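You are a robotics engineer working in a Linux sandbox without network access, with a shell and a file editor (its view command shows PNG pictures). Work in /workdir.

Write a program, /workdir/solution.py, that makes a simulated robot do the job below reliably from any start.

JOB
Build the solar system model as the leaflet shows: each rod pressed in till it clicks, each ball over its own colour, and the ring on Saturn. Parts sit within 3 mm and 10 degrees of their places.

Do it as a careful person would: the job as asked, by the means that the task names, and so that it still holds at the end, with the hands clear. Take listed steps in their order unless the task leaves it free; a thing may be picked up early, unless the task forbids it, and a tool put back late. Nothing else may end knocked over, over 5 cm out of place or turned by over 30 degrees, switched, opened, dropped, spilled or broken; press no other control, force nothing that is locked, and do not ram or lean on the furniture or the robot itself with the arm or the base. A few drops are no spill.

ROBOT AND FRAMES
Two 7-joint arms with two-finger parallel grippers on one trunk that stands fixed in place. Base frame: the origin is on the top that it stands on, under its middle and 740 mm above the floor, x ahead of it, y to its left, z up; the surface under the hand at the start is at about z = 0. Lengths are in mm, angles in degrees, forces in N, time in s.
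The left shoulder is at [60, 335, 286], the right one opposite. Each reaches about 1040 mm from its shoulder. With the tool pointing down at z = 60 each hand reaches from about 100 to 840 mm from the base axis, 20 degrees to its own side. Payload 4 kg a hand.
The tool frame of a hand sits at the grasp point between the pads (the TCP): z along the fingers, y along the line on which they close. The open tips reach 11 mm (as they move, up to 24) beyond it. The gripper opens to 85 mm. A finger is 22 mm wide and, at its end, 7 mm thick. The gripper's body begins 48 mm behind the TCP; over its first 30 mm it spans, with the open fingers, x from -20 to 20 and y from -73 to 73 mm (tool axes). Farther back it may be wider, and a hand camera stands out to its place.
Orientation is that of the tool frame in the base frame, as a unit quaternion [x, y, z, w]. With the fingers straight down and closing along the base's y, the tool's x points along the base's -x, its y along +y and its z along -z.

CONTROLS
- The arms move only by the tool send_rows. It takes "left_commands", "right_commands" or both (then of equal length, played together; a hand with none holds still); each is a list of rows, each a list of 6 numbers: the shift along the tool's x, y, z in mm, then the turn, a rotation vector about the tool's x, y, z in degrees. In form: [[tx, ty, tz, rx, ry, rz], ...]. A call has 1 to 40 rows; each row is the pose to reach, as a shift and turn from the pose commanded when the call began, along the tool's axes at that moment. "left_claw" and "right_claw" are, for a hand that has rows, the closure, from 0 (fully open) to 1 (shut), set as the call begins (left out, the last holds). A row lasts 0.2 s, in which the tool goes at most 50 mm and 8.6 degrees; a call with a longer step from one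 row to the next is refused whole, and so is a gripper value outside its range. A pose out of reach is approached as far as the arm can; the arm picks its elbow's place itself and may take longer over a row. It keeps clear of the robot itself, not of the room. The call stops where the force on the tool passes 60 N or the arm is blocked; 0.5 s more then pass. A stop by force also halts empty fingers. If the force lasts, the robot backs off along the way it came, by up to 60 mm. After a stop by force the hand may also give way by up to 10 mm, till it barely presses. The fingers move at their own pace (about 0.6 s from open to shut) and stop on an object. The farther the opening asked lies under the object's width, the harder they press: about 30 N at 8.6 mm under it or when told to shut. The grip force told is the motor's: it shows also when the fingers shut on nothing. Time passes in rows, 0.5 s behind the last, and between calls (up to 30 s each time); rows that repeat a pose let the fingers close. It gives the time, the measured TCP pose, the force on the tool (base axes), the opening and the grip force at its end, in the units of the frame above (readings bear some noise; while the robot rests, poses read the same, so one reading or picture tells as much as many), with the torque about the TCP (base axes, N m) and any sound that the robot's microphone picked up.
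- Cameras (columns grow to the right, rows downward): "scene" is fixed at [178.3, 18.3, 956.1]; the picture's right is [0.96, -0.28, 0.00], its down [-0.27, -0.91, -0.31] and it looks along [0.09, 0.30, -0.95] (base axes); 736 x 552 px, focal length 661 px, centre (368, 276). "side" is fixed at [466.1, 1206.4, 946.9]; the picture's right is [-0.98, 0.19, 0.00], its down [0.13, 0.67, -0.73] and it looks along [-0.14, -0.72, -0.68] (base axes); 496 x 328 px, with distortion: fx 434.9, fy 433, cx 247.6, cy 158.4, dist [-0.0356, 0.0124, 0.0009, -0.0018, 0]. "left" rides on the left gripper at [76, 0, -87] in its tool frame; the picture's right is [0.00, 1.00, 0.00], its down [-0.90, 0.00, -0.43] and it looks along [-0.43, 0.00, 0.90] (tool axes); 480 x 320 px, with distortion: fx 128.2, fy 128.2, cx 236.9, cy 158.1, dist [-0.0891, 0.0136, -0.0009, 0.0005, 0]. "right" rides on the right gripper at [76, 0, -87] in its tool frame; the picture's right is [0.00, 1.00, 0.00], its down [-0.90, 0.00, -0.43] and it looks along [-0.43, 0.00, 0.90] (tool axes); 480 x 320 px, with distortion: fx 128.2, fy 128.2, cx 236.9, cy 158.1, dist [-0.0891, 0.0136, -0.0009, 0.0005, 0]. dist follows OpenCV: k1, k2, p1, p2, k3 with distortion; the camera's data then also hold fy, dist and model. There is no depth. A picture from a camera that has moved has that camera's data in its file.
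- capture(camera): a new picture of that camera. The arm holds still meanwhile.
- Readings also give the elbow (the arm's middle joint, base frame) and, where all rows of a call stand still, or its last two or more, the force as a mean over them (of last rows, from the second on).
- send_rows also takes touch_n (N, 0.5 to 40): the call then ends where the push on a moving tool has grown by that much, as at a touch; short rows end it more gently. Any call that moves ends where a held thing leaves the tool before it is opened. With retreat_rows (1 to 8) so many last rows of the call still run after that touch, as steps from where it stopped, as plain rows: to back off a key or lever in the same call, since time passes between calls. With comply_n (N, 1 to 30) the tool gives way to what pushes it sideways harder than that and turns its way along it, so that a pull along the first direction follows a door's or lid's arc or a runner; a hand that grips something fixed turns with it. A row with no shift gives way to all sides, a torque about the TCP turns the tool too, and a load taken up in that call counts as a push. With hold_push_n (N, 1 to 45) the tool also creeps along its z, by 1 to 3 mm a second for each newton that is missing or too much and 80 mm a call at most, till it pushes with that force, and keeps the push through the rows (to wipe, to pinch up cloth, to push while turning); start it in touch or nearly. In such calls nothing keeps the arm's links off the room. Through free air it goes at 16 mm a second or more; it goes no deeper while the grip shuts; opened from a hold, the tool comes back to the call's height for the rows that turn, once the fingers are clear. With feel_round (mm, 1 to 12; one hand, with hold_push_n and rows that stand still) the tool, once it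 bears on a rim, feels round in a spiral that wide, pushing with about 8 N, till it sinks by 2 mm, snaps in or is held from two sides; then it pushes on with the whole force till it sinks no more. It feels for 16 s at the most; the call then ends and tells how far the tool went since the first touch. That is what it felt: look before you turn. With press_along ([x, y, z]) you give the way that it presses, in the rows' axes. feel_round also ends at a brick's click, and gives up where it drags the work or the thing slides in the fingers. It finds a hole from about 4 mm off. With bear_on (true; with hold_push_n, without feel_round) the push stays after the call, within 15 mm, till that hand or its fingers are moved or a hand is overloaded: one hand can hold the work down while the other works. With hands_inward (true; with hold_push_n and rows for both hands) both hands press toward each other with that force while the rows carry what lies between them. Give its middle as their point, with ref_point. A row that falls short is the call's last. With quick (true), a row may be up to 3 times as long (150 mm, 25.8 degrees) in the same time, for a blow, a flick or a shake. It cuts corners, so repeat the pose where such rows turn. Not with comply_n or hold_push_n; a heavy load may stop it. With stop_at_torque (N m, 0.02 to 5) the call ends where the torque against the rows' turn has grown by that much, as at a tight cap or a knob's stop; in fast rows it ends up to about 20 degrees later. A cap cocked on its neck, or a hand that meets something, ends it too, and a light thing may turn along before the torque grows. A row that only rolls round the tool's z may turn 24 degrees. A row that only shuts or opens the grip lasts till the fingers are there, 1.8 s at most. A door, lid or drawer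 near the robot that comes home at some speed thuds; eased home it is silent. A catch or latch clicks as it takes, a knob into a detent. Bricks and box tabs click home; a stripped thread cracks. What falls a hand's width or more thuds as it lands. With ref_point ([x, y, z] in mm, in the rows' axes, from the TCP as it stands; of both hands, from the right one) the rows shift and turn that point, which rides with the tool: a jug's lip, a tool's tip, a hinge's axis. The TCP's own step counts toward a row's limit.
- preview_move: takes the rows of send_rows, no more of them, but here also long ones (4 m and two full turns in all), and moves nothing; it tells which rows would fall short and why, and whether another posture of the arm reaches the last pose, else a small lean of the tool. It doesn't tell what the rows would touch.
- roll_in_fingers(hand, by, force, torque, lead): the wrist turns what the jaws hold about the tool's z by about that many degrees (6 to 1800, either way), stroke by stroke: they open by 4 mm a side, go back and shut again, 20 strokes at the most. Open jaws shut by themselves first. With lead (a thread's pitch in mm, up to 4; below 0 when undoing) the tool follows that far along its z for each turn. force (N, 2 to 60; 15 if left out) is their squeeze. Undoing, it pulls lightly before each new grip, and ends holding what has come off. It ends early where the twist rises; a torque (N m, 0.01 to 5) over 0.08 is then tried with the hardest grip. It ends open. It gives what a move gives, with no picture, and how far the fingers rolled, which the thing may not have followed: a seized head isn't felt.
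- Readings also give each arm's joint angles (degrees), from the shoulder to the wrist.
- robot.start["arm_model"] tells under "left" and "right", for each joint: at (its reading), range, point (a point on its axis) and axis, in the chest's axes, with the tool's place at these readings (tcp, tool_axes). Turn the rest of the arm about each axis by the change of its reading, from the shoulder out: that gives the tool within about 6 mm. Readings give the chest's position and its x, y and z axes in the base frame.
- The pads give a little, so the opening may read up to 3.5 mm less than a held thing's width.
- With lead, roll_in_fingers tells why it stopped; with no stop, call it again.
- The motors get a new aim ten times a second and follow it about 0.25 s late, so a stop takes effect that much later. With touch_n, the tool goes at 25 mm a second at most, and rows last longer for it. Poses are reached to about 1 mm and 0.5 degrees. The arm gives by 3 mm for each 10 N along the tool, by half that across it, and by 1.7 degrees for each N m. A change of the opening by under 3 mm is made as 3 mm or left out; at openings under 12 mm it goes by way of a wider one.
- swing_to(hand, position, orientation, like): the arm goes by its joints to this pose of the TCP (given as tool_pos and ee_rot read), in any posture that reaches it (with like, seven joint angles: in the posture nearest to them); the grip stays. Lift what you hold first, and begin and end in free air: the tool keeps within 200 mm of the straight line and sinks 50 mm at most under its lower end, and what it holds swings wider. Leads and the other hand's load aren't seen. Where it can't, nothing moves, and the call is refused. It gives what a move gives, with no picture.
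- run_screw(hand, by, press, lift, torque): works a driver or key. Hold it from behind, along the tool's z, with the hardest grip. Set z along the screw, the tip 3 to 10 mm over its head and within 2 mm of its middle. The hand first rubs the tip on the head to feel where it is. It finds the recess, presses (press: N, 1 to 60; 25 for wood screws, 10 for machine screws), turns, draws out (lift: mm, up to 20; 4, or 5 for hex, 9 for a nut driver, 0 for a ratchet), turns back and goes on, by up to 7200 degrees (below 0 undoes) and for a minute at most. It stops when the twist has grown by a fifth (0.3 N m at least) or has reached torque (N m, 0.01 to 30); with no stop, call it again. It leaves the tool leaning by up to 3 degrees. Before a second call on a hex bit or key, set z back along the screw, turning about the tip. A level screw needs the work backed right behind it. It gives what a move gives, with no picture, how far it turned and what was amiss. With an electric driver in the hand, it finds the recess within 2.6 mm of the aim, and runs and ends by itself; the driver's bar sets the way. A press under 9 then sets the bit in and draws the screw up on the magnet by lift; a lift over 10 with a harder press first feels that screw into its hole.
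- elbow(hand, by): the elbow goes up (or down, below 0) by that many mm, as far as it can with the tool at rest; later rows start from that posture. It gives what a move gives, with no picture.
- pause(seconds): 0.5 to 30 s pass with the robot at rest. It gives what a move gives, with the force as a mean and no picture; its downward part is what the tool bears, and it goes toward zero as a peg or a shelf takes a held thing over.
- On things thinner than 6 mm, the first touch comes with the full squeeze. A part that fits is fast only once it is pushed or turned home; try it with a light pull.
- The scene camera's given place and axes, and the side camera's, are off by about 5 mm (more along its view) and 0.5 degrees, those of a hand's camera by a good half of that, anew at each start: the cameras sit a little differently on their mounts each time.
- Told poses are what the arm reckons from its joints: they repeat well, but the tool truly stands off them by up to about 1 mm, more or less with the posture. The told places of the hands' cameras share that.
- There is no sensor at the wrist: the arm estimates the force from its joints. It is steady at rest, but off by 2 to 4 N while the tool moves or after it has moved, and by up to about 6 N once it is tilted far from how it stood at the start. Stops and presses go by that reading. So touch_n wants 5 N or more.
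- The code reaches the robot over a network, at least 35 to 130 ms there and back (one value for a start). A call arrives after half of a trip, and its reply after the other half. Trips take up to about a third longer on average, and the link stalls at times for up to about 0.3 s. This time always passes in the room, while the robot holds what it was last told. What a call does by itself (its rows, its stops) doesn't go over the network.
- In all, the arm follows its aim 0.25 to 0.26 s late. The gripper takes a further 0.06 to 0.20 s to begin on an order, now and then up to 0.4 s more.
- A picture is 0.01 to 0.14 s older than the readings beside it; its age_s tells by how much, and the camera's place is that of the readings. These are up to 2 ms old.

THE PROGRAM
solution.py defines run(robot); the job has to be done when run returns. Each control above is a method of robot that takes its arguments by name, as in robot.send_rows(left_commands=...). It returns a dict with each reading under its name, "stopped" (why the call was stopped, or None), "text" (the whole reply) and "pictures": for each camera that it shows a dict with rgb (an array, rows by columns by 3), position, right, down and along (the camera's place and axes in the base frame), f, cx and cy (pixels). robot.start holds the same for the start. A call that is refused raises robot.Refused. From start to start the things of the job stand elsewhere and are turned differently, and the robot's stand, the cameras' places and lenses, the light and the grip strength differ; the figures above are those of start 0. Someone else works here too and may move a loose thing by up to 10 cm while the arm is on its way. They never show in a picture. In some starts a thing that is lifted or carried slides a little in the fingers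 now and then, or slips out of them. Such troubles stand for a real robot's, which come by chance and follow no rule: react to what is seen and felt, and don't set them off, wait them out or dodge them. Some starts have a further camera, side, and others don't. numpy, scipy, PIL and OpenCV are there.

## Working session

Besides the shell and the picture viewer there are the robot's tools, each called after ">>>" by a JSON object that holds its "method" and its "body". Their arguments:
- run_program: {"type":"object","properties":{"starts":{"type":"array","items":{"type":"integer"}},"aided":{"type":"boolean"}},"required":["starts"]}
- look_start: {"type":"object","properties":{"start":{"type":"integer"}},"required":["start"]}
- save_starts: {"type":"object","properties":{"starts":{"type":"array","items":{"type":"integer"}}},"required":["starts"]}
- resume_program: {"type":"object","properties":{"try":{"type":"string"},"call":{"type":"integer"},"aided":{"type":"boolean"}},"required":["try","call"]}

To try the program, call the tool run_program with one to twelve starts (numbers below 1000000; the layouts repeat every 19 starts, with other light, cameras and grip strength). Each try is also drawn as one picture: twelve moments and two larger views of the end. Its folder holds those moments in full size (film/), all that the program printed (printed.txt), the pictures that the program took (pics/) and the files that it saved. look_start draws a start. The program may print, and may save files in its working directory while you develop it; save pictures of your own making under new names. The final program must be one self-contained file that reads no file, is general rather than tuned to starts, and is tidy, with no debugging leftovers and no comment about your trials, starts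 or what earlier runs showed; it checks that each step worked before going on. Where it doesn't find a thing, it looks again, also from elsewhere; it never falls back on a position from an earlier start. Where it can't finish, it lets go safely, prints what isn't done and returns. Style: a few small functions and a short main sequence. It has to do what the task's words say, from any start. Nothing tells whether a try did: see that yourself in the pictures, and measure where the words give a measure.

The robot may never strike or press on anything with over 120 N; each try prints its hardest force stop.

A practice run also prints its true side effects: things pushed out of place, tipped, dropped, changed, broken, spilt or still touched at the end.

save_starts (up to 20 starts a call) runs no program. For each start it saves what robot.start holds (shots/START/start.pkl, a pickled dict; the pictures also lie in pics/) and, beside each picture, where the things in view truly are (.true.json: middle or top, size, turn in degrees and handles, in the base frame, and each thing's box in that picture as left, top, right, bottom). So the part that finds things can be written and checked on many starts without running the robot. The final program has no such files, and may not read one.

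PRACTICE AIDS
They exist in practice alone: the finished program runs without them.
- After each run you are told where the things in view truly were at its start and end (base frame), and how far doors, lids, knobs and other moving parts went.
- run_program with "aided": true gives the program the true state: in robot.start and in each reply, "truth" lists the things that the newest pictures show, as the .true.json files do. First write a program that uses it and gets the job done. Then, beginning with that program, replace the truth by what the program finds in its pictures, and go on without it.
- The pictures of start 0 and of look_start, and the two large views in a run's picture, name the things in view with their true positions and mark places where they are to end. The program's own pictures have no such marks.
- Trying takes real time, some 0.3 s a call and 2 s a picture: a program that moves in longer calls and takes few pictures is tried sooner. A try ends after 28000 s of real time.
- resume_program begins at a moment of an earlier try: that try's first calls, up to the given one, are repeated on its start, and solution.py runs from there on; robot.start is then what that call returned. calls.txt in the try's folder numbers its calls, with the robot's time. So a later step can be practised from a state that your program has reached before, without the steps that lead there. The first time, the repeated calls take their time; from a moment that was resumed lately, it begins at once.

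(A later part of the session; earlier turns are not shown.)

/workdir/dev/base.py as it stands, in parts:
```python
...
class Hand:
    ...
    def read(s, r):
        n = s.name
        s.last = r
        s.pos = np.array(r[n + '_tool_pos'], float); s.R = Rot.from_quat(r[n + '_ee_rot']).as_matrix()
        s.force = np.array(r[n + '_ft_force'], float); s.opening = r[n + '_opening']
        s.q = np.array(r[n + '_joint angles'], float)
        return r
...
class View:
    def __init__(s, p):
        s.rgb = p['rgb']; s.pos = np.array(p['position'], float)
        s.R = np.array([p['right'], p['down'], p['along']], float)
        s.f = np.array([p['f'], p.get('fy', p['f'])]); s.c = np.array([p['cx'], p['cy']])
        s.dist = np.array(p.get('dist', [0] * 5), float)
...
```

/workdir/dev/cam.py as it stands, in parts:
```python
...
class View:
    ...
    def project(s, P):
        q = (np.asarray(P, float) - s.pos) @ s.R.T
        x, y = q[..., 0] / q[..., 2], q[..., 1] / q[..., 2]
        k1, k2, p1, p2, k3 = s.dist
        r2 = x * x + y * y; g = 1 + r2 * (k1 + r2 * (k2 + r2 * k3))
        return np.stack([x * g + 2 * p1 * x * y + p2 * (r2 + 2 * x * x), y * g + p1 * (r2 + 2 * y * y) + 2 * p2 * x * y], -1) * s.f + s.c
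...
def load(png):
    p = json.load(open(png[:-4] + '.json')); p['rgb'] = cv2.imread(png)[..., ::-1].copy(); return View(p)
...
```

View /workdir/tmp/a.png

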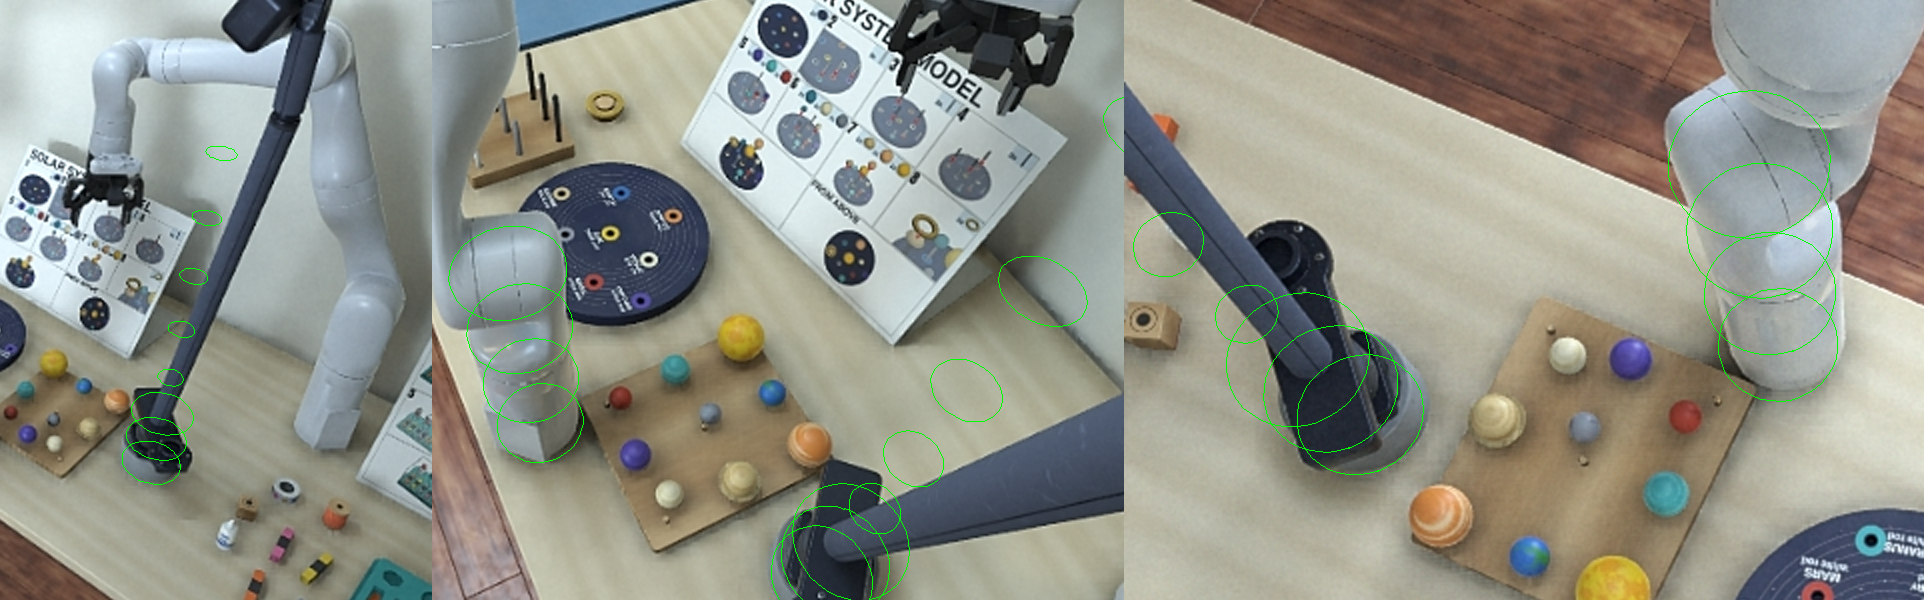

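```bash
cd /workdir; cat > tmp/t2.py <<'E'
import sys,itertools; sys.path.insert(0,'dev')
from cam import *
def tip(o): return 11+57*(np.sqrt(1-(o/114-.105)**2)-.767)
def boxes(o):
    t,h=tip(o),o/2
    half=[(-11,11,h,h+7.5,t-38,t),(-11,11,h,h+12,t-42,t-19),(-18,18,h+2,h+30,t-56,t-38),(-20,20,8,h*.4+56,-80,t-52)]
    return np.array(half+[(a,b,-d,-c,e,f) for a,b,c,d,e,f in half]+[(-20,20,-30,30,-80,-48),(-42,42,-60,60,-110,-72),(-46,46,-46,46,-310,-110),(58,98,-18,18,-118,-74),(30,78,-46,46,-180,-135),(-66,-30,-28,28,-150,-105)],float)
def draw(im,v,pos,R,o,sc,n=99):
    for b in boxes(o)[:n]:
        c=np.array(list(itertools.product(*b.reshape(3,2))))
        for i,j in itertools.combinations(range(8),2):
            if (c[i]!=c[j]).sum()==1:
                P=np.linspace(c[i],c[j],8)@R.T+pos
                cv2.polylines(im,[((v.project(P)+.5)*sc).astype(int)],0,(0,255,0),1)
ims=[]
L=pickle.load(open('runs/003_start0/log.pkl','rb')); m=np.array([.8,-.94,-3.85,.28,-.26,-.25])
for e in (L[0],L[5],L[6]):
    v=View(e['pic']); v.pos=v.pos+m[:3]@v.R; v.R=Rot.from_rotvec(m[3:],degrees=True).as_matrix()@v.R
    im=cv2.resize((255*(v.rgb/255)**.6).astype(np.uint8),None,fx=3,fy=3,interpolation=cv2.INTER_CUBIC); draw(im,v,e['pos'],e['R'],e['opening'],3,4); ims.append(im[480:960,600:1240])
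row=np.hstack(ims); ims=[]
for i,cam,h in ((11,'side','left'),(8,'side','right'),(3,'scene','left')):
    s=pickle.load(open(f'shots/{i}/start.pkl','rb')); v=View(s['pictures'][cam]); sc=2.5 if cam=='side' else 1.5
    im=cv2.resize(v.rgb,None,fx=sc,fy=sc,interpolation=cv2.INTER_CUBIC); p=np.array(s[h+'_tool_pos']); draw(im,v,p,Rot.from_quat(s[h+'_ee_rot']).as_matrix(),85,sc)
    im=cv2.copyMakeBorder(im,320,320,320,320,0); u=(v.project(p+[0,0,80])*sc).astype(int); ims.append(im[u[1]+70:u[1]+570,u[0]:u[0]+640])
cv2.imwrite('tmp/a.png',np.vstack([row,np.hstack(ims)])[...,::-1])
E
python3 tmp/t2.py
```

```text
(no output)
```

View /workdir/tmp/a.png

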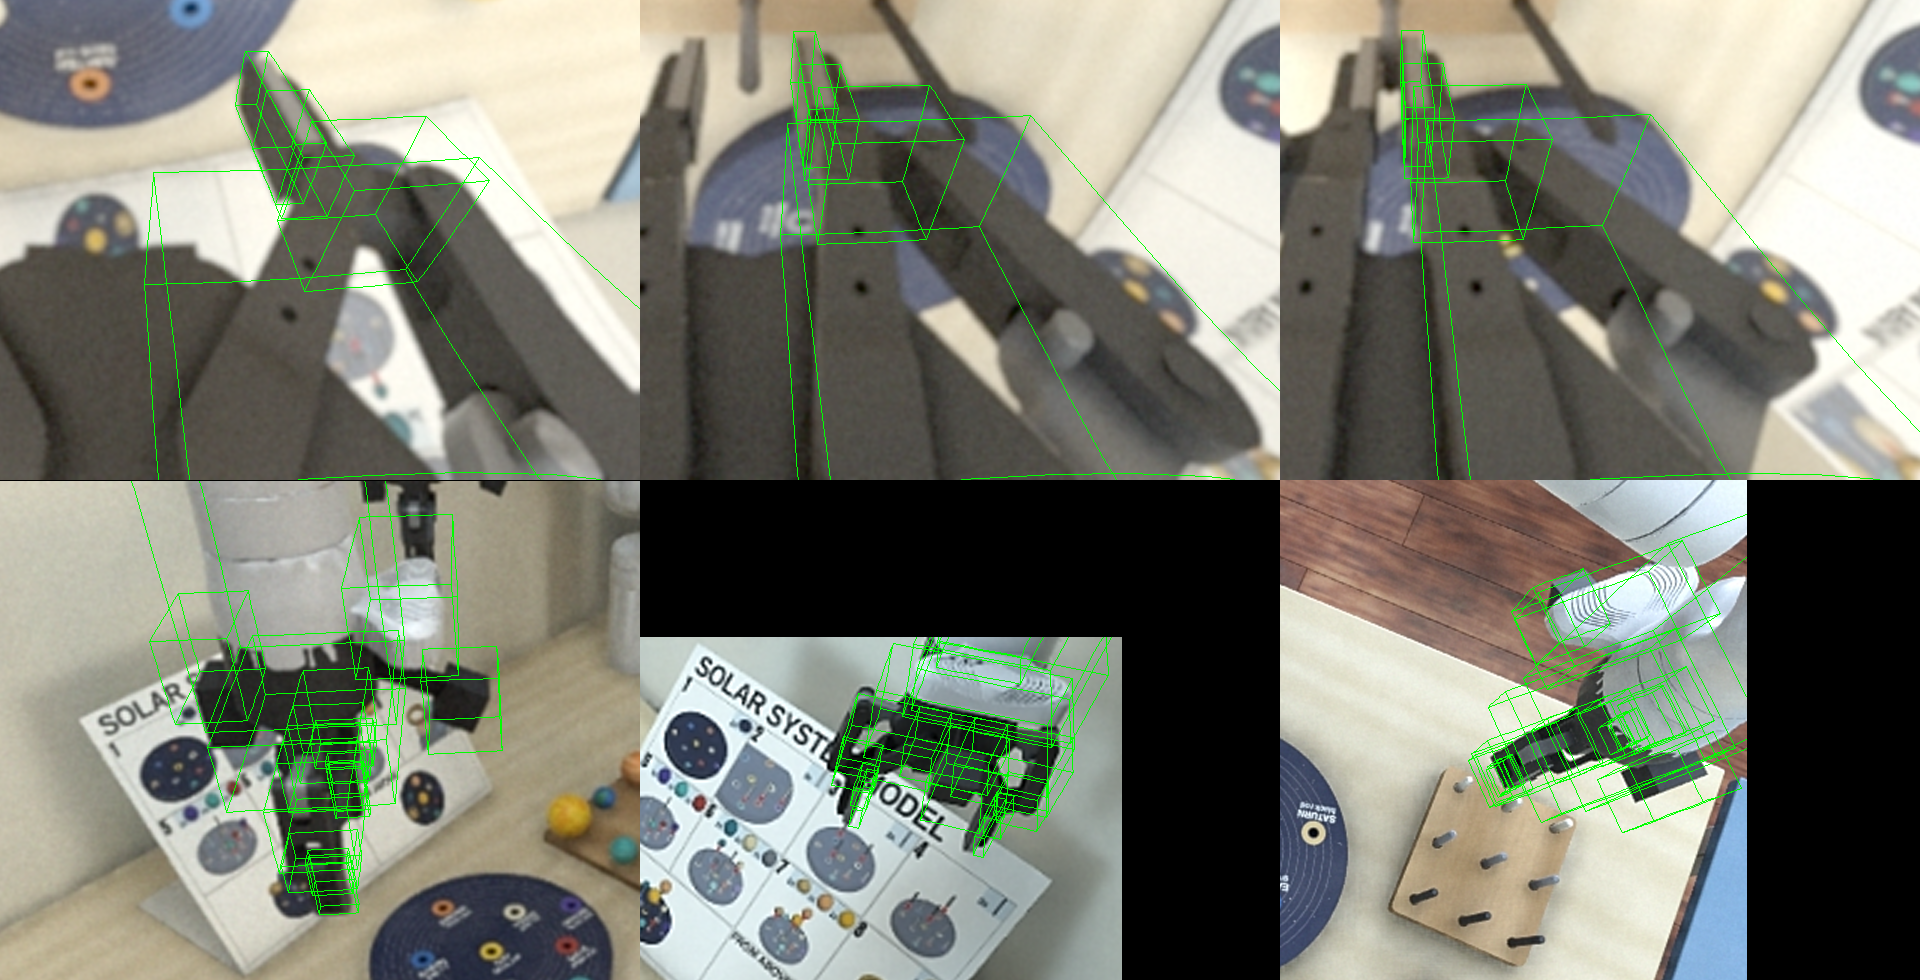

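```bash
cd /workdir; cat > dev/p1_kit.py <<'E'
"""Builds the solar system model: nine rods clicked into the disc, nine balls on them, the ring on Saturn."""
import copy
import itertools

import cv2
import numpy as np
from scipy.ndimage import map_coordinates, maximum_filter
from scipy.optimize import least_squares
from scipy.spatial.transform import Rotation

UP = np.array([0.0, 0.0, 1.0])

# ---------------------------------------------------------------- the kit (mm, degrees)

DISC_TOP, DISC_RADIUS, SOCKET_RADIUS, SOCKET_DEPTH = 24.0, 127.0, 12.0, 15.0
RACK_TOP, RACK_FLOOR, RACK_PITCH = 24.0, 6.0, (60.0, 50.0)
TRAY_TOP, TRAY_PITCH, PEG_HEIGHT = 12.0, (85.0, 72.0), 10.0
ROD_RADIUS, BALL_FLAT, LEDGE_RADIUS = 4.0, 6.0, 22.0
RING_OUTER, RING_INNER, RING_THICKNESS, STAND_TOP = 29.0, 19.0, 5.0, 14.0

# A tone is (log red/green, log green/blue, log brightness against the picture's bright parts).
RODS = {  # length, tone
    "white": (58.0, (0.01, 0.04, -0.05)),
    "grey": (80.0, (0.0, 0.01, -0.6)),
    "black": (102.0, (0.02, 0.04, -1.4)),
}
PLANETS = {  # in the leaflet's order: rod, socket (radius, angle), ball radius, peg on the tray, tone
    "neptune": ("white", (112, 356), 16.5, (1, 0), (0.15, -0.62, -0.75)),
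    "uranus": ("white", (104, 288), 17.0, (0, -1), (-0.62, 0.01, -0.55)),
    "mars": ("white", (80, 322), 13.0, (1, -1), (0.78, 0.20, -0.9)),
    "earth": ("grey", (72, 145), 15.0, (-1, 0), (-0.51, -0.27, -0.7)),
    "venus": ("grey", (65, 25), 14.0, (1, 1), (0.05, 0.19, -0.2)),
    "mercury": ("grey", (58, 248), 12.0, (0, 0), (-0.02, -0.04, -0.5)),
    "saturn": ("black", (96, 200), 18.0, (0, 1), (0.13, 0.35, -0.35)),
    "jupiter": ("black", (88, 86), 23.0, (-1, 1), (0.36, 0.45, -0.4)),
    "sun": ("black", (0, 0), 27.0, (-1, -1), (0.22, 1.09, -0.4)),
}
RING_TONE = (0.14, 0.47, -0.35)


def unit(v):
    return v / (np.linalg.norm(v, axis=-1, keepdims=True) + 1e-9)


def heading(degrees):
    a = np.radians(degrees)
    return np.stack([np.cos(a), np.sin(a), 0 * a], -1)


def bearing(v):
    return np.degrees(np.arctan2(v[1], v[0]))


def placed(points, pose):
    """Points of a body, seen in the base frame; pose is x, y, z, yaw and optionally two leans."""
    angles = np.r_[pose[3:], 0, 0][:3]
    return Rotation.from_euler("ZYX", angles, degrees=True).apply(points) + pose[:3]


SOCKETS = {name: spec[1][0] * heading(spec[1][1]) for name, spec in PLANETS.items()}


def circle(centre, radius, eye, count=24):
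    """Outline of a level circle: points, and outward normals square to the line of sight."""
    out = heading(np.arange(count) * 360 / count)
    points = centre[..., None, :] + radius * out
    return points, unit(np.cross(points - eye, np.cross(UP, out)))


def joined(outlines):
    return tuple(np.concatenate(each, -2) for each in zip(*outlines))


class Part:
    """A loose part of the kit. pos is its middle (None while unknown), axis its upright direction."""
    def __init__(self, name, planet, tone, width, foot):
        self.name, self.planet, self.tone, self.width, self.foot = name, planet, np.array(tone), width, foot
        self.pos, self.axis, self.done = None, UP, False


class Rod(Part):
    def __init__(self, planet):
        self.colour = PLANETS[planet][0]
        self.length, tone = RODS[self.colour]
        super().__init__(f"{self.colour} rod of {planet}", planet, tone, 2 * ROD_RADIUS, self.length / 2)
        self.seat = self.length / 2 - SOCKET_DEPTH

    def body(self, centre, eye, count=5):
        low = RACK_TOP - RACK_FLOOR + 5 - self.foot
        return centre[..., None, :] + np.linspace(low, self.foot - 4, count)[:, None] * self.axis

    def outline(self, centre, eye, count=24):
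        core = self.body(centre, eye, count // 2)
        side = unit(np.cross(core - eye, self.axis))
        return joined((core + ROD_RADIUS * s, s) for s in (side, -side))


class Ball(Part):
    def __init__(self, planet):
        rod, _, self.radius, self.peg, tone = PLANETS[planet]
        width = 2 * (LEDGE_RADIUS if planet == "saturn" else self.radius)
        super().__init__(f"{planet} ball", planet, tone, width, np.sqrt(self.radius ** 2 - BALL_FLAT ** 2))
        self.rod_top = RODS[rod][0] - SOCKET_DEPTH
        self.seat = self.rod_top - 3

    def rim(self, centre, eye, count):
        sight = (centre - eye)[..., None, :]
        across = unit(np.cross(sight, UP + [1e-3, 0, 0]))
        turn = heading(np.arange(count) * 360 / count)
        out = turn[:, :1] * across + turn[:, 1:2] * unit(np.cross(sight, across))
        return out, self.radius / np.sqrt(np.maximum(1 - self.radius ** 2 / (sight ** 2).sum(-1, keepdims=True), 0.1))

    def body(self, centre, eye):
        out, radius = self.rim(centre, eye, 6)
        return centre[..., None, :] + 0.6 * radius * out

    def outline(self, centre, eye, count=24):
        if self.planet == "saturn":
            return circle(centre - 2 * UP, LEDGE_RADIUS, eye, count)
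        out, radius = self.rim(centre, eye, count)
        return centre[..., None, :] + radius * out, out


class Ring(Part):
    def __init__(self):
        super().__init__("ring", "saturn", RING_TONE, 2 * RING_OUTER, RING_THICKNESS / 2)
        self.seat = Ball("saturn").seat + self.foot

    def body(self, centre, eye):
        return circle(centre + self.foot * UP, (RING_OUTER + RING_INNER) / 2, eye, 8)[0]

    def outline(self, centre, eye, count=24):
        top = centre + self.foot * UP
        inner, outward = circle(top, RING_INNER, eye, count // 2)
        return joined([circle(top, RING_OUTER, eye, count // 2), (inner, -outward)])

E
cat > dev/p2_see.py <<'E'

# ---------------------------------------------------------------- seeing

WORK_AREA = np.array([[-150.0, -150.0], [750.0, 750.0]])
OPPONENT = np.array([[0.33, 0.34, 0.33], [1.0, -1.0, 0.0], [0.6, 0.6, -1.2]])


class View:
    """A picture with its camera. blind holds boxes (eight corners each) that hide what lies behind them."""
    def __init__(self, picture, mount=np.zeros(6), blind=()):
        self.eye = np.array(picture["position"], float)
        self.axes = np.array([picture[k] for k in ("right", "down", "along")], float)
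        self.focal = np.array([picture["f"], picture.get("fy", picture["f"])])
        self.centre = np.array([picture["cx"], picture["cy"]])
        self.lens = np.array(picture.get("dist", np.zeros(5)), float)
        moved = self.remounted(mount)
        self.eye, self.axes = moved.eye, moved.axes
        rgb = np.asarray(picture["rgb"], np.float32)[..., :3]
        self.bright = np.percentile(rgb.mean(-1), 85)
        self.image = cv2.resize(rgb, None, fx=2, fy=2, interpolation=cv2.INTER_CUBIC).clip(0, 255)
        hidden = np.zeros(self.image.shape[:2], np.uint8)
        for corners in blind:
            cv2.fillConvexPoly(hidden, cv2.convexHull(np.int32(2 * self.project(corners) + 1)), 1)
        self.image[hidden > 0] = np.nan

    def remounted(self, mount):
        """The same picture from a camera that is shifted and turned by mount, in its own axes."""
        view = copy.copy(self)
        view.eye = self.eye + mount[:3] @ self.axes
        view.axes = Rotation.from_rotvec(mount[3:], degrees=True).as_matrix() @ self.axes
        return view

    def project(self, points):
        seen = (points - self.eye) @ self.axes.T
        depth = np.maximum(seen[..., 2], 0.3 * np.linalg.norm(seen, axis=-1))
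        x, y = seen[..., 0] / depth, seen[..., 1] / depth
        k1, k2, p1, p2, k3 = self.lens
        r2 = x * x + y * y
        gain = 1 + r2 * (k1 + r2 * (k2 + r2 * k3)) + 2 * (p1 * y + p2 * x)
        return np.stack([x * gain + p2 * r2, y * gain + p1 * r2], -1) * self.focal + self.centre

    def colours(self, pixels):
        """Colours at these pixels; NaN where hidden or outside the picture."""
        where = [2 * pixels[..., 1] + 0.5, 2 * pixels[..., 0] + 0.5]
        return np.stack([map_coordinates(self.image[..., k], where, order=1, cval=np.nan) for k in range(3)], -1)

    def traced(self, points, normals):
        pixels = self.project(points)
        return pixels, unit(self.project(points + 0.1 * normals) - pixels)

    def contrast(self, a, b):
        """How much two colours differ, relative to their brightness."""
        return np.linalg.norm((a - b) @ OPPONENT.T, axis=-1) / (0.5 * (a + b).mean(-1) + 0.3 * self.bright)

    def edges(self, points, normals, reach):
        """The strongest edge within reach pixels across each outline point: pixel, direction and weight."""
        pixels, across = self.traced(points, normals)
        steps = np.arange(-reach - 0.75, reach + 0.76, 0.25)
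        profile = self.colours(pixels[:, None] + steps[:, None] * across[:, None])
        slope = np.linalg.norm((profile[:, 4:] - profile[:, :-4]) @ OPPONENT.T, axis=-1)
        visible = np.isfinite(slope).all(1)
        slope, steps, row = np.nan_to_num(slope), steps[2:-2], np.arange(len(pixels))
        peaks = (slope[:, 1:-1] >= slope[:, 2:]) & (slope[:, 1:-1] >= slope[:, :-2])
        best = 1 + (peaks * slope[:, 1:-1] / (1 + (steps[1:-1] / reach) ** 2)).argmax(1)
        before, peak, after = (slope[row, best + k] for k in (-1, 0, 1))
        shift = steps[best] + 0.125 * np.clip((after - before) / (2 * peak - before - after + 1e-6), -1, 1)
        weight = np.clip((peak / self.bright - 0.01) / 0.04, 0, 1) * peaks.any(1)
        return pixels + shift[:, None] * across, across, np.where(visible, weight, np.nan)


def fit(model, start, spread, reaches=(3, 2, 1.5)):
    """Fits model(values) -> [(view, points, normals)] to the edges in the views.

    Gives the values and, for each outline point, how well an edge supports it (NaN where hidden)."""
    start, spread = np.array(start, float), np.r_[spread, 0.3]
    values = np.r_[start, 0]
    for reach in reaches:
        found = [view.edges(points, normals, reach) for view, points, normals in model(values[:-1])]
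        pixels, across, weight = (np.concatenate(each) for each in zip(*found))

        def gaps(v):
            traced = np.concatenate([view.project(points) for view, points, _ in model(v[:-1])])
            return ((traced - pixels) * across).sum(1) + v[-1]

        def misfit(v):
            g = gaps(v)
            soft = np.sign(g) * np.sqrt(np.log1p((g / 0.4) ** 2))
            return np.r_[soft * np.nan_to_num(weight), (v - np.r_[start, 0]) / spread]

        values = least_squares(misfit, values, x_scale=spread, xtol=1e-4).x
    return values[:-1], weight * (np.abs(gaps(values)) < 0.7)


def share(values):
    """The mean along the last axis, in which hidden samples count only where they are most."""
    return np.nansum(values, -1) / np.maximum(np.isfinite(values).sum(-1), 0.5 * values.shape[-1])


def likeness(view, part, centres):
    """For each centre, from 0 to 1, how much the view looks as if the part were there."""
    logs = np.log(view.colours(view.project(part.body(centres, view.eye))) + 15)
    tone = np.stack([logs[..., 0] - logs[..., 1], logs[..., 1] - logs[..., 2],
                     logs.mean(-1) - np.log(view.bright + 15)], -1)
    slack = np.r_[0.1 + 0.25 * np.abs(part.tone[:2]), 0.45]
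    score = share(np.exp(-0.5 * (((tone - part.tone) / slack) ** 2).sum(-1)))
    worth = score > 0.15
    pixels, across = view.traced(*part.outline(centres[worth], view.eye))
    step = view.contrast(view.colours(pixels - 1.3 * across), view.colours(pixels + 1.3 * across))
    score[~worth] = 0
    score[worth] = np.sqrt(score[worth]) * share(np.tanh(step / 0.14) ** 2)
    return score


def grid(area, z, step):
    x, y = np.meshgrid(*(np.arange(low, high + step / 2, step) for low, high in np.transpose(area)))
    return np.stack([x, y, np.full_like(x, z)], -1)


def around(point, reach):
    return np.array([point[:2] - reach, point[:2] + reach])


def best_pattern(maps, offsets, cells, yaws):
    """The pose (x, y, z, yaw) at which score maps over the grid cells, each read at its offset, add up most."""
    step, best = cells[0, 1, 0] - cells[0, 0, 0], (-np.inf, None)
    maps = [maximum_filter(m, 2).astype(np.float32) for m in maps]
    for yaw in yaws:
        shifts = placed(offsets, [0, 0, 0, yaw])[:, :2] / step
        total = sum(cv2.warpAffine(m, np.c_[np.eye(2), -0.5 - s], m.shape[::-1]) for m, s in zip(maps, shifts))
        if total.max() > best[0]:
            best = total.max(), np.r_[cells.reshape(-1, 3)[total.argmax()], yaw]
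    return best[1], best[0] / len(maps)


def spot_disc(view, area=WORK_AREA, yaws=np.arange(0, 360, 2)):
    """Rough pose of the disc, from its pattern of bright rings on a dark ground."""
    cells = grid(area, DISC_TOP, 2)
    level = np.nan_to_num(np.log(view.colours(view.project(cells)).max(-1) + 15), nan=4.0).astype(np.float32)
    radius = 2 * np.hypot(*np.mgrid[-9:10, -9:10])
    hole, ring, ground = (cv2.filter2D(level, -1, np.float32(band / band.sum())) for band in
                          (radius < 3, (radius > 6.5) & (radius < 11), (radius > 13.5) & (radius < 18)))
    ringness = np.clip(np.minimum(ring - hole, ring - ground), 0, 0.4)
    return best_pattern([ringness] * len(SOCKETS), list(SOCKETS.values()), cells, yaws)[0]


def fit_disc(view, rough, lean=0.15):
    """The disc's exact pose as this view sees it, or None if its sockets are not there."""
    def model(pose):
        return [(view, *joined(zip(*circle(placed(list(SOCKETS.values()), pose), SOCKET_RADIUS, view.eye, 32))))]

    pose, support = fit(model, np.r_[rough[:2], DISC_TOP, rough[3], 0, 0], [5, 5, 3, 3, lean, lean], (3, 2, 2, 1.5))
    return pose if (share(support.reshape(len(SOCKETS), -1)) > 0.55).sum() >= 3 else None


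def spot_rack(view, rods):
    """Rough places of the rods in their rack, where each colour has a row; None if no rack shows."""
    cells = grid(WORK_AREA, 0, 2.5)
    maps = [likeness(view, rod, cells + (RACK_FLOOR + rod.foot) * UP) for rod in rods[::3]]
    holes = np.array(list(itertools.product((-1, 0, 1), (-1, 0, 1), (0,)))) * [*RACK_PITCH, 0]
    pose, score = best_pattern([m for m in maps for _ in range(3)], holes, cells, np.arange(0, 360, 3))
    return placed(holes, pose) + [(RACK_FLOOR + rod.foot) * UP for rod in rods], score


def spot(views, part, area, floors, step=2.0, allowed=None):
    """The likeliest place of the part within the area, resting on one of the floors, and its score."""
    cells = np.concatenate([grid(area, floor + part.foot, step).reshape(-1, 3) for floor in floors])
    if allowed:
        cells = cells[allowed(cells)]
    score = np.mean([likeness(view, part, cells) for view in views], 0)
    return cells[score.argmax()], score.max()


def fit_part(views, part, rough, spread):
    """The part's exact middle, and the share of its outline that edges support."""
    middle, support = fit(lambda p: [(view, *part.outline(p, view.eye, 64)) for view in views], rough, spread)
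    return middle, share(support)

E
cat > dev/t_scene.py <<'E'
import sys,pickle,json,glob,time
exec(open('dev/p1_kit.py').read()+open('dev/p2_see.py').read())
np.set_printoptions(precision=1,suppress=True,linewidth=200)
for i in (map(int,sys.argv[1:]) if sys.argv[1:] else range(19)):
    s=pickle.load(open(f'shots/{i}/start.pkl','rb')); T={t['name']:t for f in glob.glob(f'shots/{i}/pics/*.true.json') for t in json.load(open(f))['things']}
    v=View(s['pictures']['scene']); t0=time.time()
    r=spot_disc(v); d=fit_disc(v,r,.6); t1=time.time()
    tr=np.array(T['orbit disc']['centre']); off=(r if d is None else d)[:2]-tr[:2]
    out=f"{i} disc {d is not None} {off} {(r[3]-T['orbit disc']['yaw']+180)%360-180:.0f}"
    rods=[Rod(p) for p in PLANETS]; P,sc=spot_rack(v,rods); t2=time.time()
    out+=f" rack {P[4,:2]-[452.5,544.4]-off} {np.round(bearing(P[7]-P[1]))} {sc:.2f} |"
    for p in [Ball(n) for n in PLANETS]+[Ring()]:
        c,sc=spot([v],p,WORK_AREA,[13],2.5,lambda c:np.hypot(*(c[:,:2]-r[:2]).T)>130)
        e=np.linalg.norm(c[:2]-T['planet ring' if p.name=='ring' else p.name]['centre'][:2]-off)
        out+=f" {p.name[:3]} {sc:.2f}"+('' if e<8 else f'!{e:.0f}')
    print(out,f'{t1-t0:.1f} {t2-t1:.1f} {time.time()-t2:.1f}',flush=True)
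E
python3 dev/t_scene.py
```

```text
0 disc True [11.7  2.3] -1 rack [ 0.8 -1.7] -45.0 0.64 | nep 0.94 ura 0.92 mar 0.92 ear 0.86 ven 0.77!610 mer 0.81 sat 0.76!593 jup 0.77 sun 0.87 rin 0.94 0.9 2.2 5.6
1 disc True [-12.7  -7.8] 1 rack [-2.3  0.9] -45.0 0.74 | nep 0.95 ura 0.94 mar 0.94 ear 0.84 ven 0.85 mer 0.88 sat 0.77!594 jup 0.78 sun 0.91 rin 0.91 0.8 2.1 5.1
2 disc True [-1.1 -0.4] -1 rack [1.1 3.5] -45.0 0.78 | nep 0.92 ura 0.94 mar 0.90 ear 0.80 ven 0.90!605 mer 0.78 sat 0.64!599 jup 0.83 sun 0.72 rin 0.88 0.9 1.9 4.4
3 disc True [-0.9  9.7] 0 rack [-1.6  3.4] -45.0 0.77 | nep 0.91 ura 0.91 mar 0.90 ear 0.76 ven 0.84!603 mer 0.82 sat 0.56 jup 0.80 sun 0.90 rin 0.81 0.8 2.1 4.5
4 disc True [-2.3 -0.8] 0 rack [-0.2 -1.1] -45.0 0.83 | nep 0.93 ura 0.98 mar 0.94 ear 0.80 ven 0.79 mer 0.85 sat 0.68!596 jup 0.88 sun 0.91 rin 0.94 0.9 1.8 4.6
5 disc True [-7.8  3.2] -1 rack [ 0.3 -0.1] -45.0 0.81 | nep 0.96 ura 0.94 mar 0.93 ear 0.79 ven 0.76!619 mer 0.85 sat 0.64!595 jup 0.76 sun 0.93 rin 0.93 0.8 2.2 4.6
6 disc True [-2.9 12.2] 0 rack [-162.1 -181.6] -12.0 0.51 | nep 0.88 ura 0.93 mar 0.85 ear 0.80 ven 0.67 mer 0.78 sat 0.66!594 jup 0.65 sun 0.88 rin 0.90 0.9 2.1 5.6
7 disc True [ 7.8 -1. ] -1 rack [-0.3 -0.9] -45.0 0.85 | nep 0.93 ura 0.97 mar 0.96 ear 0.82 ven 0.85 mer 0.89 sat 0.77!594 jup 0.81 sun 0.93 rin 0.94 0.9 2.3 5.2
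8 disc True [-2.   5.7] 1 rack [-0.5 -2.6] -45.0 0.84 | nep 0.95 ura 0.97 mar 0.95 ear 0.79 ven 0.82 mer 0.87 sat 0.67 jup 0.89 sun 0.94 rin 0.86 0.9 2.1 4.6
9 disc True [-4.4 -8.3] 0 rack [ 1.9 -1.1] -45.0 0.74 | nep 0.97 ura 0.99 mar 0.93 ear 0.79 ven 0.89 mer 0.87 sat 0.66!599 jup 0.84 sun 0.93 rin 0.92 0.9 2.1 4.9
10 disc True [-11.6  -3. ] 0 rack [-3.4  1.1] -45.0 0.75 | nep 0.91 ura 0.90 mar 0.93 ear 0.82 ven 0.77!615 mer 0.82 sat 0.77!593 jup 0.80 sun 0.87 rin 0.93 0.9 2.0 5.4
11 disc True [ 6.9 -1.4] 0 rack [0.6 2. ] -45.0 0.80 | nep 0.93 ura 0.97 mar 0.94 ear 0.76 ven 0.79!615 mer 0.86 sat 0.67!599 jup 0.84 sun 0.90 rin 0.93 0.9 1.7 4.6
12 disc True [-2.1  2.1] 1 rack [-5.4  1. ] -45.0 0.80 | nep 0.94 ura 0.95 mar 0.93 ear 0.79 ven 0.82 mer 0.88 sat 0.72!593 jup 0.83 sun 0.88 rin 0.95 0.9 2.4 5.1
13 disc True [-4.8 -7.5] 0 rack [-0.2 -1.9] -45.0 0.73 | nep 0.95 ura 0.94 mar 0.88 ear 0.79 ven 0.85!620 mer 0.86 sat 0.70!595 jup 0.80 sun 0.86 rin 0.94 0.9 2.2 4.5
14 disc True [ 3.1 -0. ] -1 rack [-0.6  0.6] -45.0 0.79 | nep 0.94 ura 0.95 mar 0.90 ear 0.81 ven 0.85 mer 0.86 sat 0.75 jup 0.86 sun 0.89 rin 0.95 0.9 2.2 5.0
15 disc True [-12.1  -0.8] 0 rack [-0.4  3.9] -45.0 0.79 | nep 0.96 ura 0.96 mar 0.93 ear 0.87 ven 0.80 mer 0.85 sat 0.75!596 jup 0.80 sun 0.93 rin 0.96 0.9 2.4 5.5
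16 disc True [5.4 2. ] 0 rack [2.1 1.1] -45.0 0.82 | nep 0.91 ura 0.97 mar 0.92 ear 0.77 ven 0.79!630 mer 0.91 sat 0.67!611 jup 0.81 sun 0.91 rin 0.93 0.9 2.5 5.2
17 disc True [1.2 4.4] 1 rack [-1.2 -1.3] -45.0 0.57 | nep 0.91 ura 0.89 mar 0.83 ear 0.82 ven 0.66 mer 0.77 sat 0.70!594 jup 0.75 sun 0.74 rin 0.91 0.9 1.8 5.1
18 disc True [1.1 0.6] -1 rack [-3.6 -5. ] -45.0 0.82 | nep 0.92 ura 0.97 mar 0.92 ear 0.84 ven 0.88!604 mer 0.87 sat 0.71!589 jup 0.79 sun 0.89 rin 0.95 0.9 2.5 5.3
```

```bash
cd /workdir && ls -la . dev && cat dev/p1_kit.py
```

```text
.:
total 40
drwxr-xr-x  8 agent agent 4096 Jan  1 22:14 .
drwxr-xr-x 22 root  root  4096 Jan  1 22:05 ..
drwxr-xr-x  2 agent agent 4096 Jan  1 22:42 dev
drwxr-xr-x  2 agent agent 4096 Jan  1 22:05 pics
drwxr-xr-x  8 agent agent 4096 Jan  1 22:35 runs
drwxr-xr-x 21 agent agent 4096 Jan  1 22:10 shots
-rw-r--r--  1 agent agent 6993 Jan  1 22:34 solution.py
drwxr-xr-x  3 agent agent 4096 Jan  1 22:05 start0
drwxr-xr-x  2 agent agent 4096 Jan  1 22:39 tmp

dev:
total 72
drwxr-xr-x 2 agent agent 4096 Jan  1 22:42 .
drwxr-xr-x 8 agent agent 4096 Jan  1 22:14 ..
-rw-r--r-- 1 agent agent 5817 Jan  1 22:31 base.py
-rw-r--r-- 1 agent agent 1845 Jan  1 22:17 cam.py
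-rw-r--r-- 1 agent agent 1235 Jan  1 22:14 e1.py
-rw-r--r-- 1 agent agent 1438 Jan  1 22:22 e2.py
-rw-r--r-- 1 agent agent 1157 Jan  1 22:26 e3.py
-rw-r--r-- 1 agent agent  753 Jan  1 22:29 e4.py
-rw-r--r-- 1 agent agent 1318 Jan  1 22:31 e5.py
-rw-r--r-- 1 agent agent 1176 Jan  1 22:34 e6.py
-rw-r--r-- 1 agent agent  744 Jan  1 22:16 mont.py
-rw-r--r-- 1 agent agent 5545 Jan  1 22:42 p1_kit.py
-rw-r--r-- 1 agent agent 9260 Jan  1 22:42 p2_see.py
-rw-r--r-- 1 agent agent 1198 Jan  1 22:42 t_scene.py
"""Builds the solar system model: nine rods clicked into the disc, nine balls on them, the ring on Saturn."""
import copy
import itertools

import cv2
import numpy as np
from scipy.ndimage import map_coordinates, maximum_filter
from scipy.optimize import least_squares
from scipy.spatial.transform import Rotation

UP = np.array([0.0, 0.0, 1.0])

# ---------------------------------------------------------------- the kit (mm, degrees)

DISC_TOP, DISC_RADIUS, SOCKET_RADIUS, SOCKET_DEPTH = 24.0, 127.0, 12.0, 15.0
RACK_TOP, RACK_FLOOR, RACK_PITCH = 24.0, 6.0, (60.0, 50.0)
TRAY_TOP, TRAY_PITCH, PEG_HEIGHT = 12.0, (85.0, 72.0), 10.0
ROD_RADIUS, BALL_FLAT, LEDGE_RADIUS = 4.0, 6.0, 22.0
RING_OUTER, RING_INNER, RING_THICKNESS, STAND_TOP = 29.0, 19.0, 5.0, 14.0

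# A tone is (log red/green, log green/blue, log brightness against the picture's bright parts).
RODS = {  # length, tone
    "white": (58.0, (0.01, 0.04, -0.05)),
    "grey": (80.0, (0.0, 0.01, -0.6)),
    "black": (102.0, (0.02, 0.04, -1.4)),
}
PLANETS = {  # in the leaflet's order: rod, socket (radius, angle), ball radius, peg on the tray, tone
    "neptune": ("white", (112, 356), 16.5, (1, 0), (0.15, -0.62, -0.75)),
    "uranus": ("white", (104, 288), 17.0, (0, -1), (-0.62, 0.01, -0.55)),
    "mars": ("white", (80, 322), 13.0, (1, -1), (0.78, 0.20, -0.9)),
    "earth": ("grey", (72, 145), 15.0, (-1, 0), (-0.51, -0.27, -0.7)),
    "venus": ("grey", (65, 25), 14.0, (1, 1), (0.05, 0.19, -0.2)),
    "mercury": ("grey", (58, 248), 12.0, (0, 0), (-0.02, -0.04, -0.5)),
    "saturn": ("black", (96, 200), 18.0, (0, 1), (0.13, 0.35, -0.35)),
    "jupiter": ("black", (88, 86), 23.0, (-1, 1), (0.36, 0.45, -0.4)),
    "sun": ("black", (0, 0), 27.0, (-1, -1), (0.22, 1.09, -0.4)),
}
RING_TONE = (0.14, 0.47, -0.35)


def unit(v):
    return v / (np.linalg.norm(v, axis=-1, keepdims=True) + 1e-9)


def heading(degrees):
    a = np.radians(degrees)
    return np.stack([np.cos(a), np.sin(a), 0 * a], -1)


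def bearing(v):
    return np.degrees(np.arctan2(v[1], v[0]))


def placed(points, pose):
    """Points of a body, seen in the base frame; pose is x, y, z, yaw and optionally two leans."""
    angles = np.r_[pose[3:], 0, 0][:3]
    return Rotation.from_euler("ZYX", angles, degrees=True).apply(points) + pose[:3]


SOCKETS = {name: spec[1][0] * heading(spec[1][1]) for name, spec in PLANETS.items()}


def circle(centre, radius, eye, count=24):
    """Outline of a level circle: points, and outward normals square to the line of sight."""
    out = heading(np.arange(count) * 360 / count)
    points = centre[..., None, :] + radius * out
    return points, unit(np.cross(points - eye, np.cross(UP, out)))


def joined(outlines):
    return tuple(np.concatenate(each, -2) for each in zip(*outlines))


class Part:
    """A loose part of the kit. pos is its middle (None while unknown), axis its upright direction."""
    def __init__(self, name, planet, tone, width, foot):
        self.name, self.planet, self.tone, self.width, self.foot = name, planet, np.array(tone), width, foot
        self.pos, self.axis, self.done = None, UP, False


class Rod(Part):
    def __init__(self, planet):
        self.colour = PLANETS[planet][0]
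        self.length, tone = RODS[self.colour]
        super().__init__(f"{self.colour} rod of {planet}", planet, tone, 2 * ROD_RADIUS, self.length / 2)
        self.seat = self.length / 2 - SOCKET_DEPTH

    def body(self, centre, eye, count=5):
        low = RACK_TOP - RACK_FLOOR + 5 - self.foot
        return centre[..., None, :] + np.linspace(low, self.foot - 4, count)[:, None] * self.axis

    def outline(self, centre, eye, count=24):
        core = self.body(centre, eye, count // 2)
        side = unit(np.cross(core - eye, self.axis))
        return joined((core + ROD_RADIUS * s, s) for s in (side, -side))


class Ball(Part):
    def __init__(self, planet):
        rod, _, self.radius, self.peg, tone = PLANETS[planet]
        width = 2 * (LEDGE_RADIUS if planet == "saturn" else self.radius)
        super().__init__(f"{planet} ball", planet, tone, width, np.sqrt(self.radius ** 2 - BALL_FLAT ** 2))
        self.rod_top = RODS[rod][0] - SOCKET_DEPTH
        self.seat = self.rod_top - 3

    def rim(self, centre, eye, count):
        sight = (centre - eye)[..., None, :]
        across = unit(np.cross(sight, UP + [1e-3, 0, 0]))
        turn = heading(np.arange(count) * 360 / count)
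        out = turn[:, :1] * across + turn[:, 1:2] * unit(np.cross(sight, across))
        return out, self.radius / np.sqrt(np.maximum(1 - self.radius ** 2 / (sight ** 2).sum(-1, keepdims=True), 0.1))

    def body(self, centre, eye):
        out, radius = self.rim(centre, eye, 6)
        return centre[..., None, :] + 0.6 * radius * out

    def outline(self, centre, eye, count=24):
        if self.planet == "saturn":
            return circle(centre - 2 * UP, LEDGE_RADIUS, eye, count)
        out, radius = self.rim(centre, eye, count)
        return centre[..., None, :] + radius * out, out


class Ring(Part):
    def __init__(self):
        super().__init__("ring", "saturn", RING_TONE, 2 * RING_OUTER, RING_THICKNESS / 2)
        self.seat = Ball("saturn").seat + self.foot

    def body(self, centre, eye):
        return circle(centre + self.foot * UP, (RING_OUTER + RING_INNER) / 2, eye, 8)[0]

    def outline(self, centre, eye, count=24):
        top = centre + self.foot * UP
        inner, outward = circle(top, RING_INNER, eye, count // 2)
        return joined([circle(top, RING_OUTER, eye, count // 2), (inner, -outward)])
```

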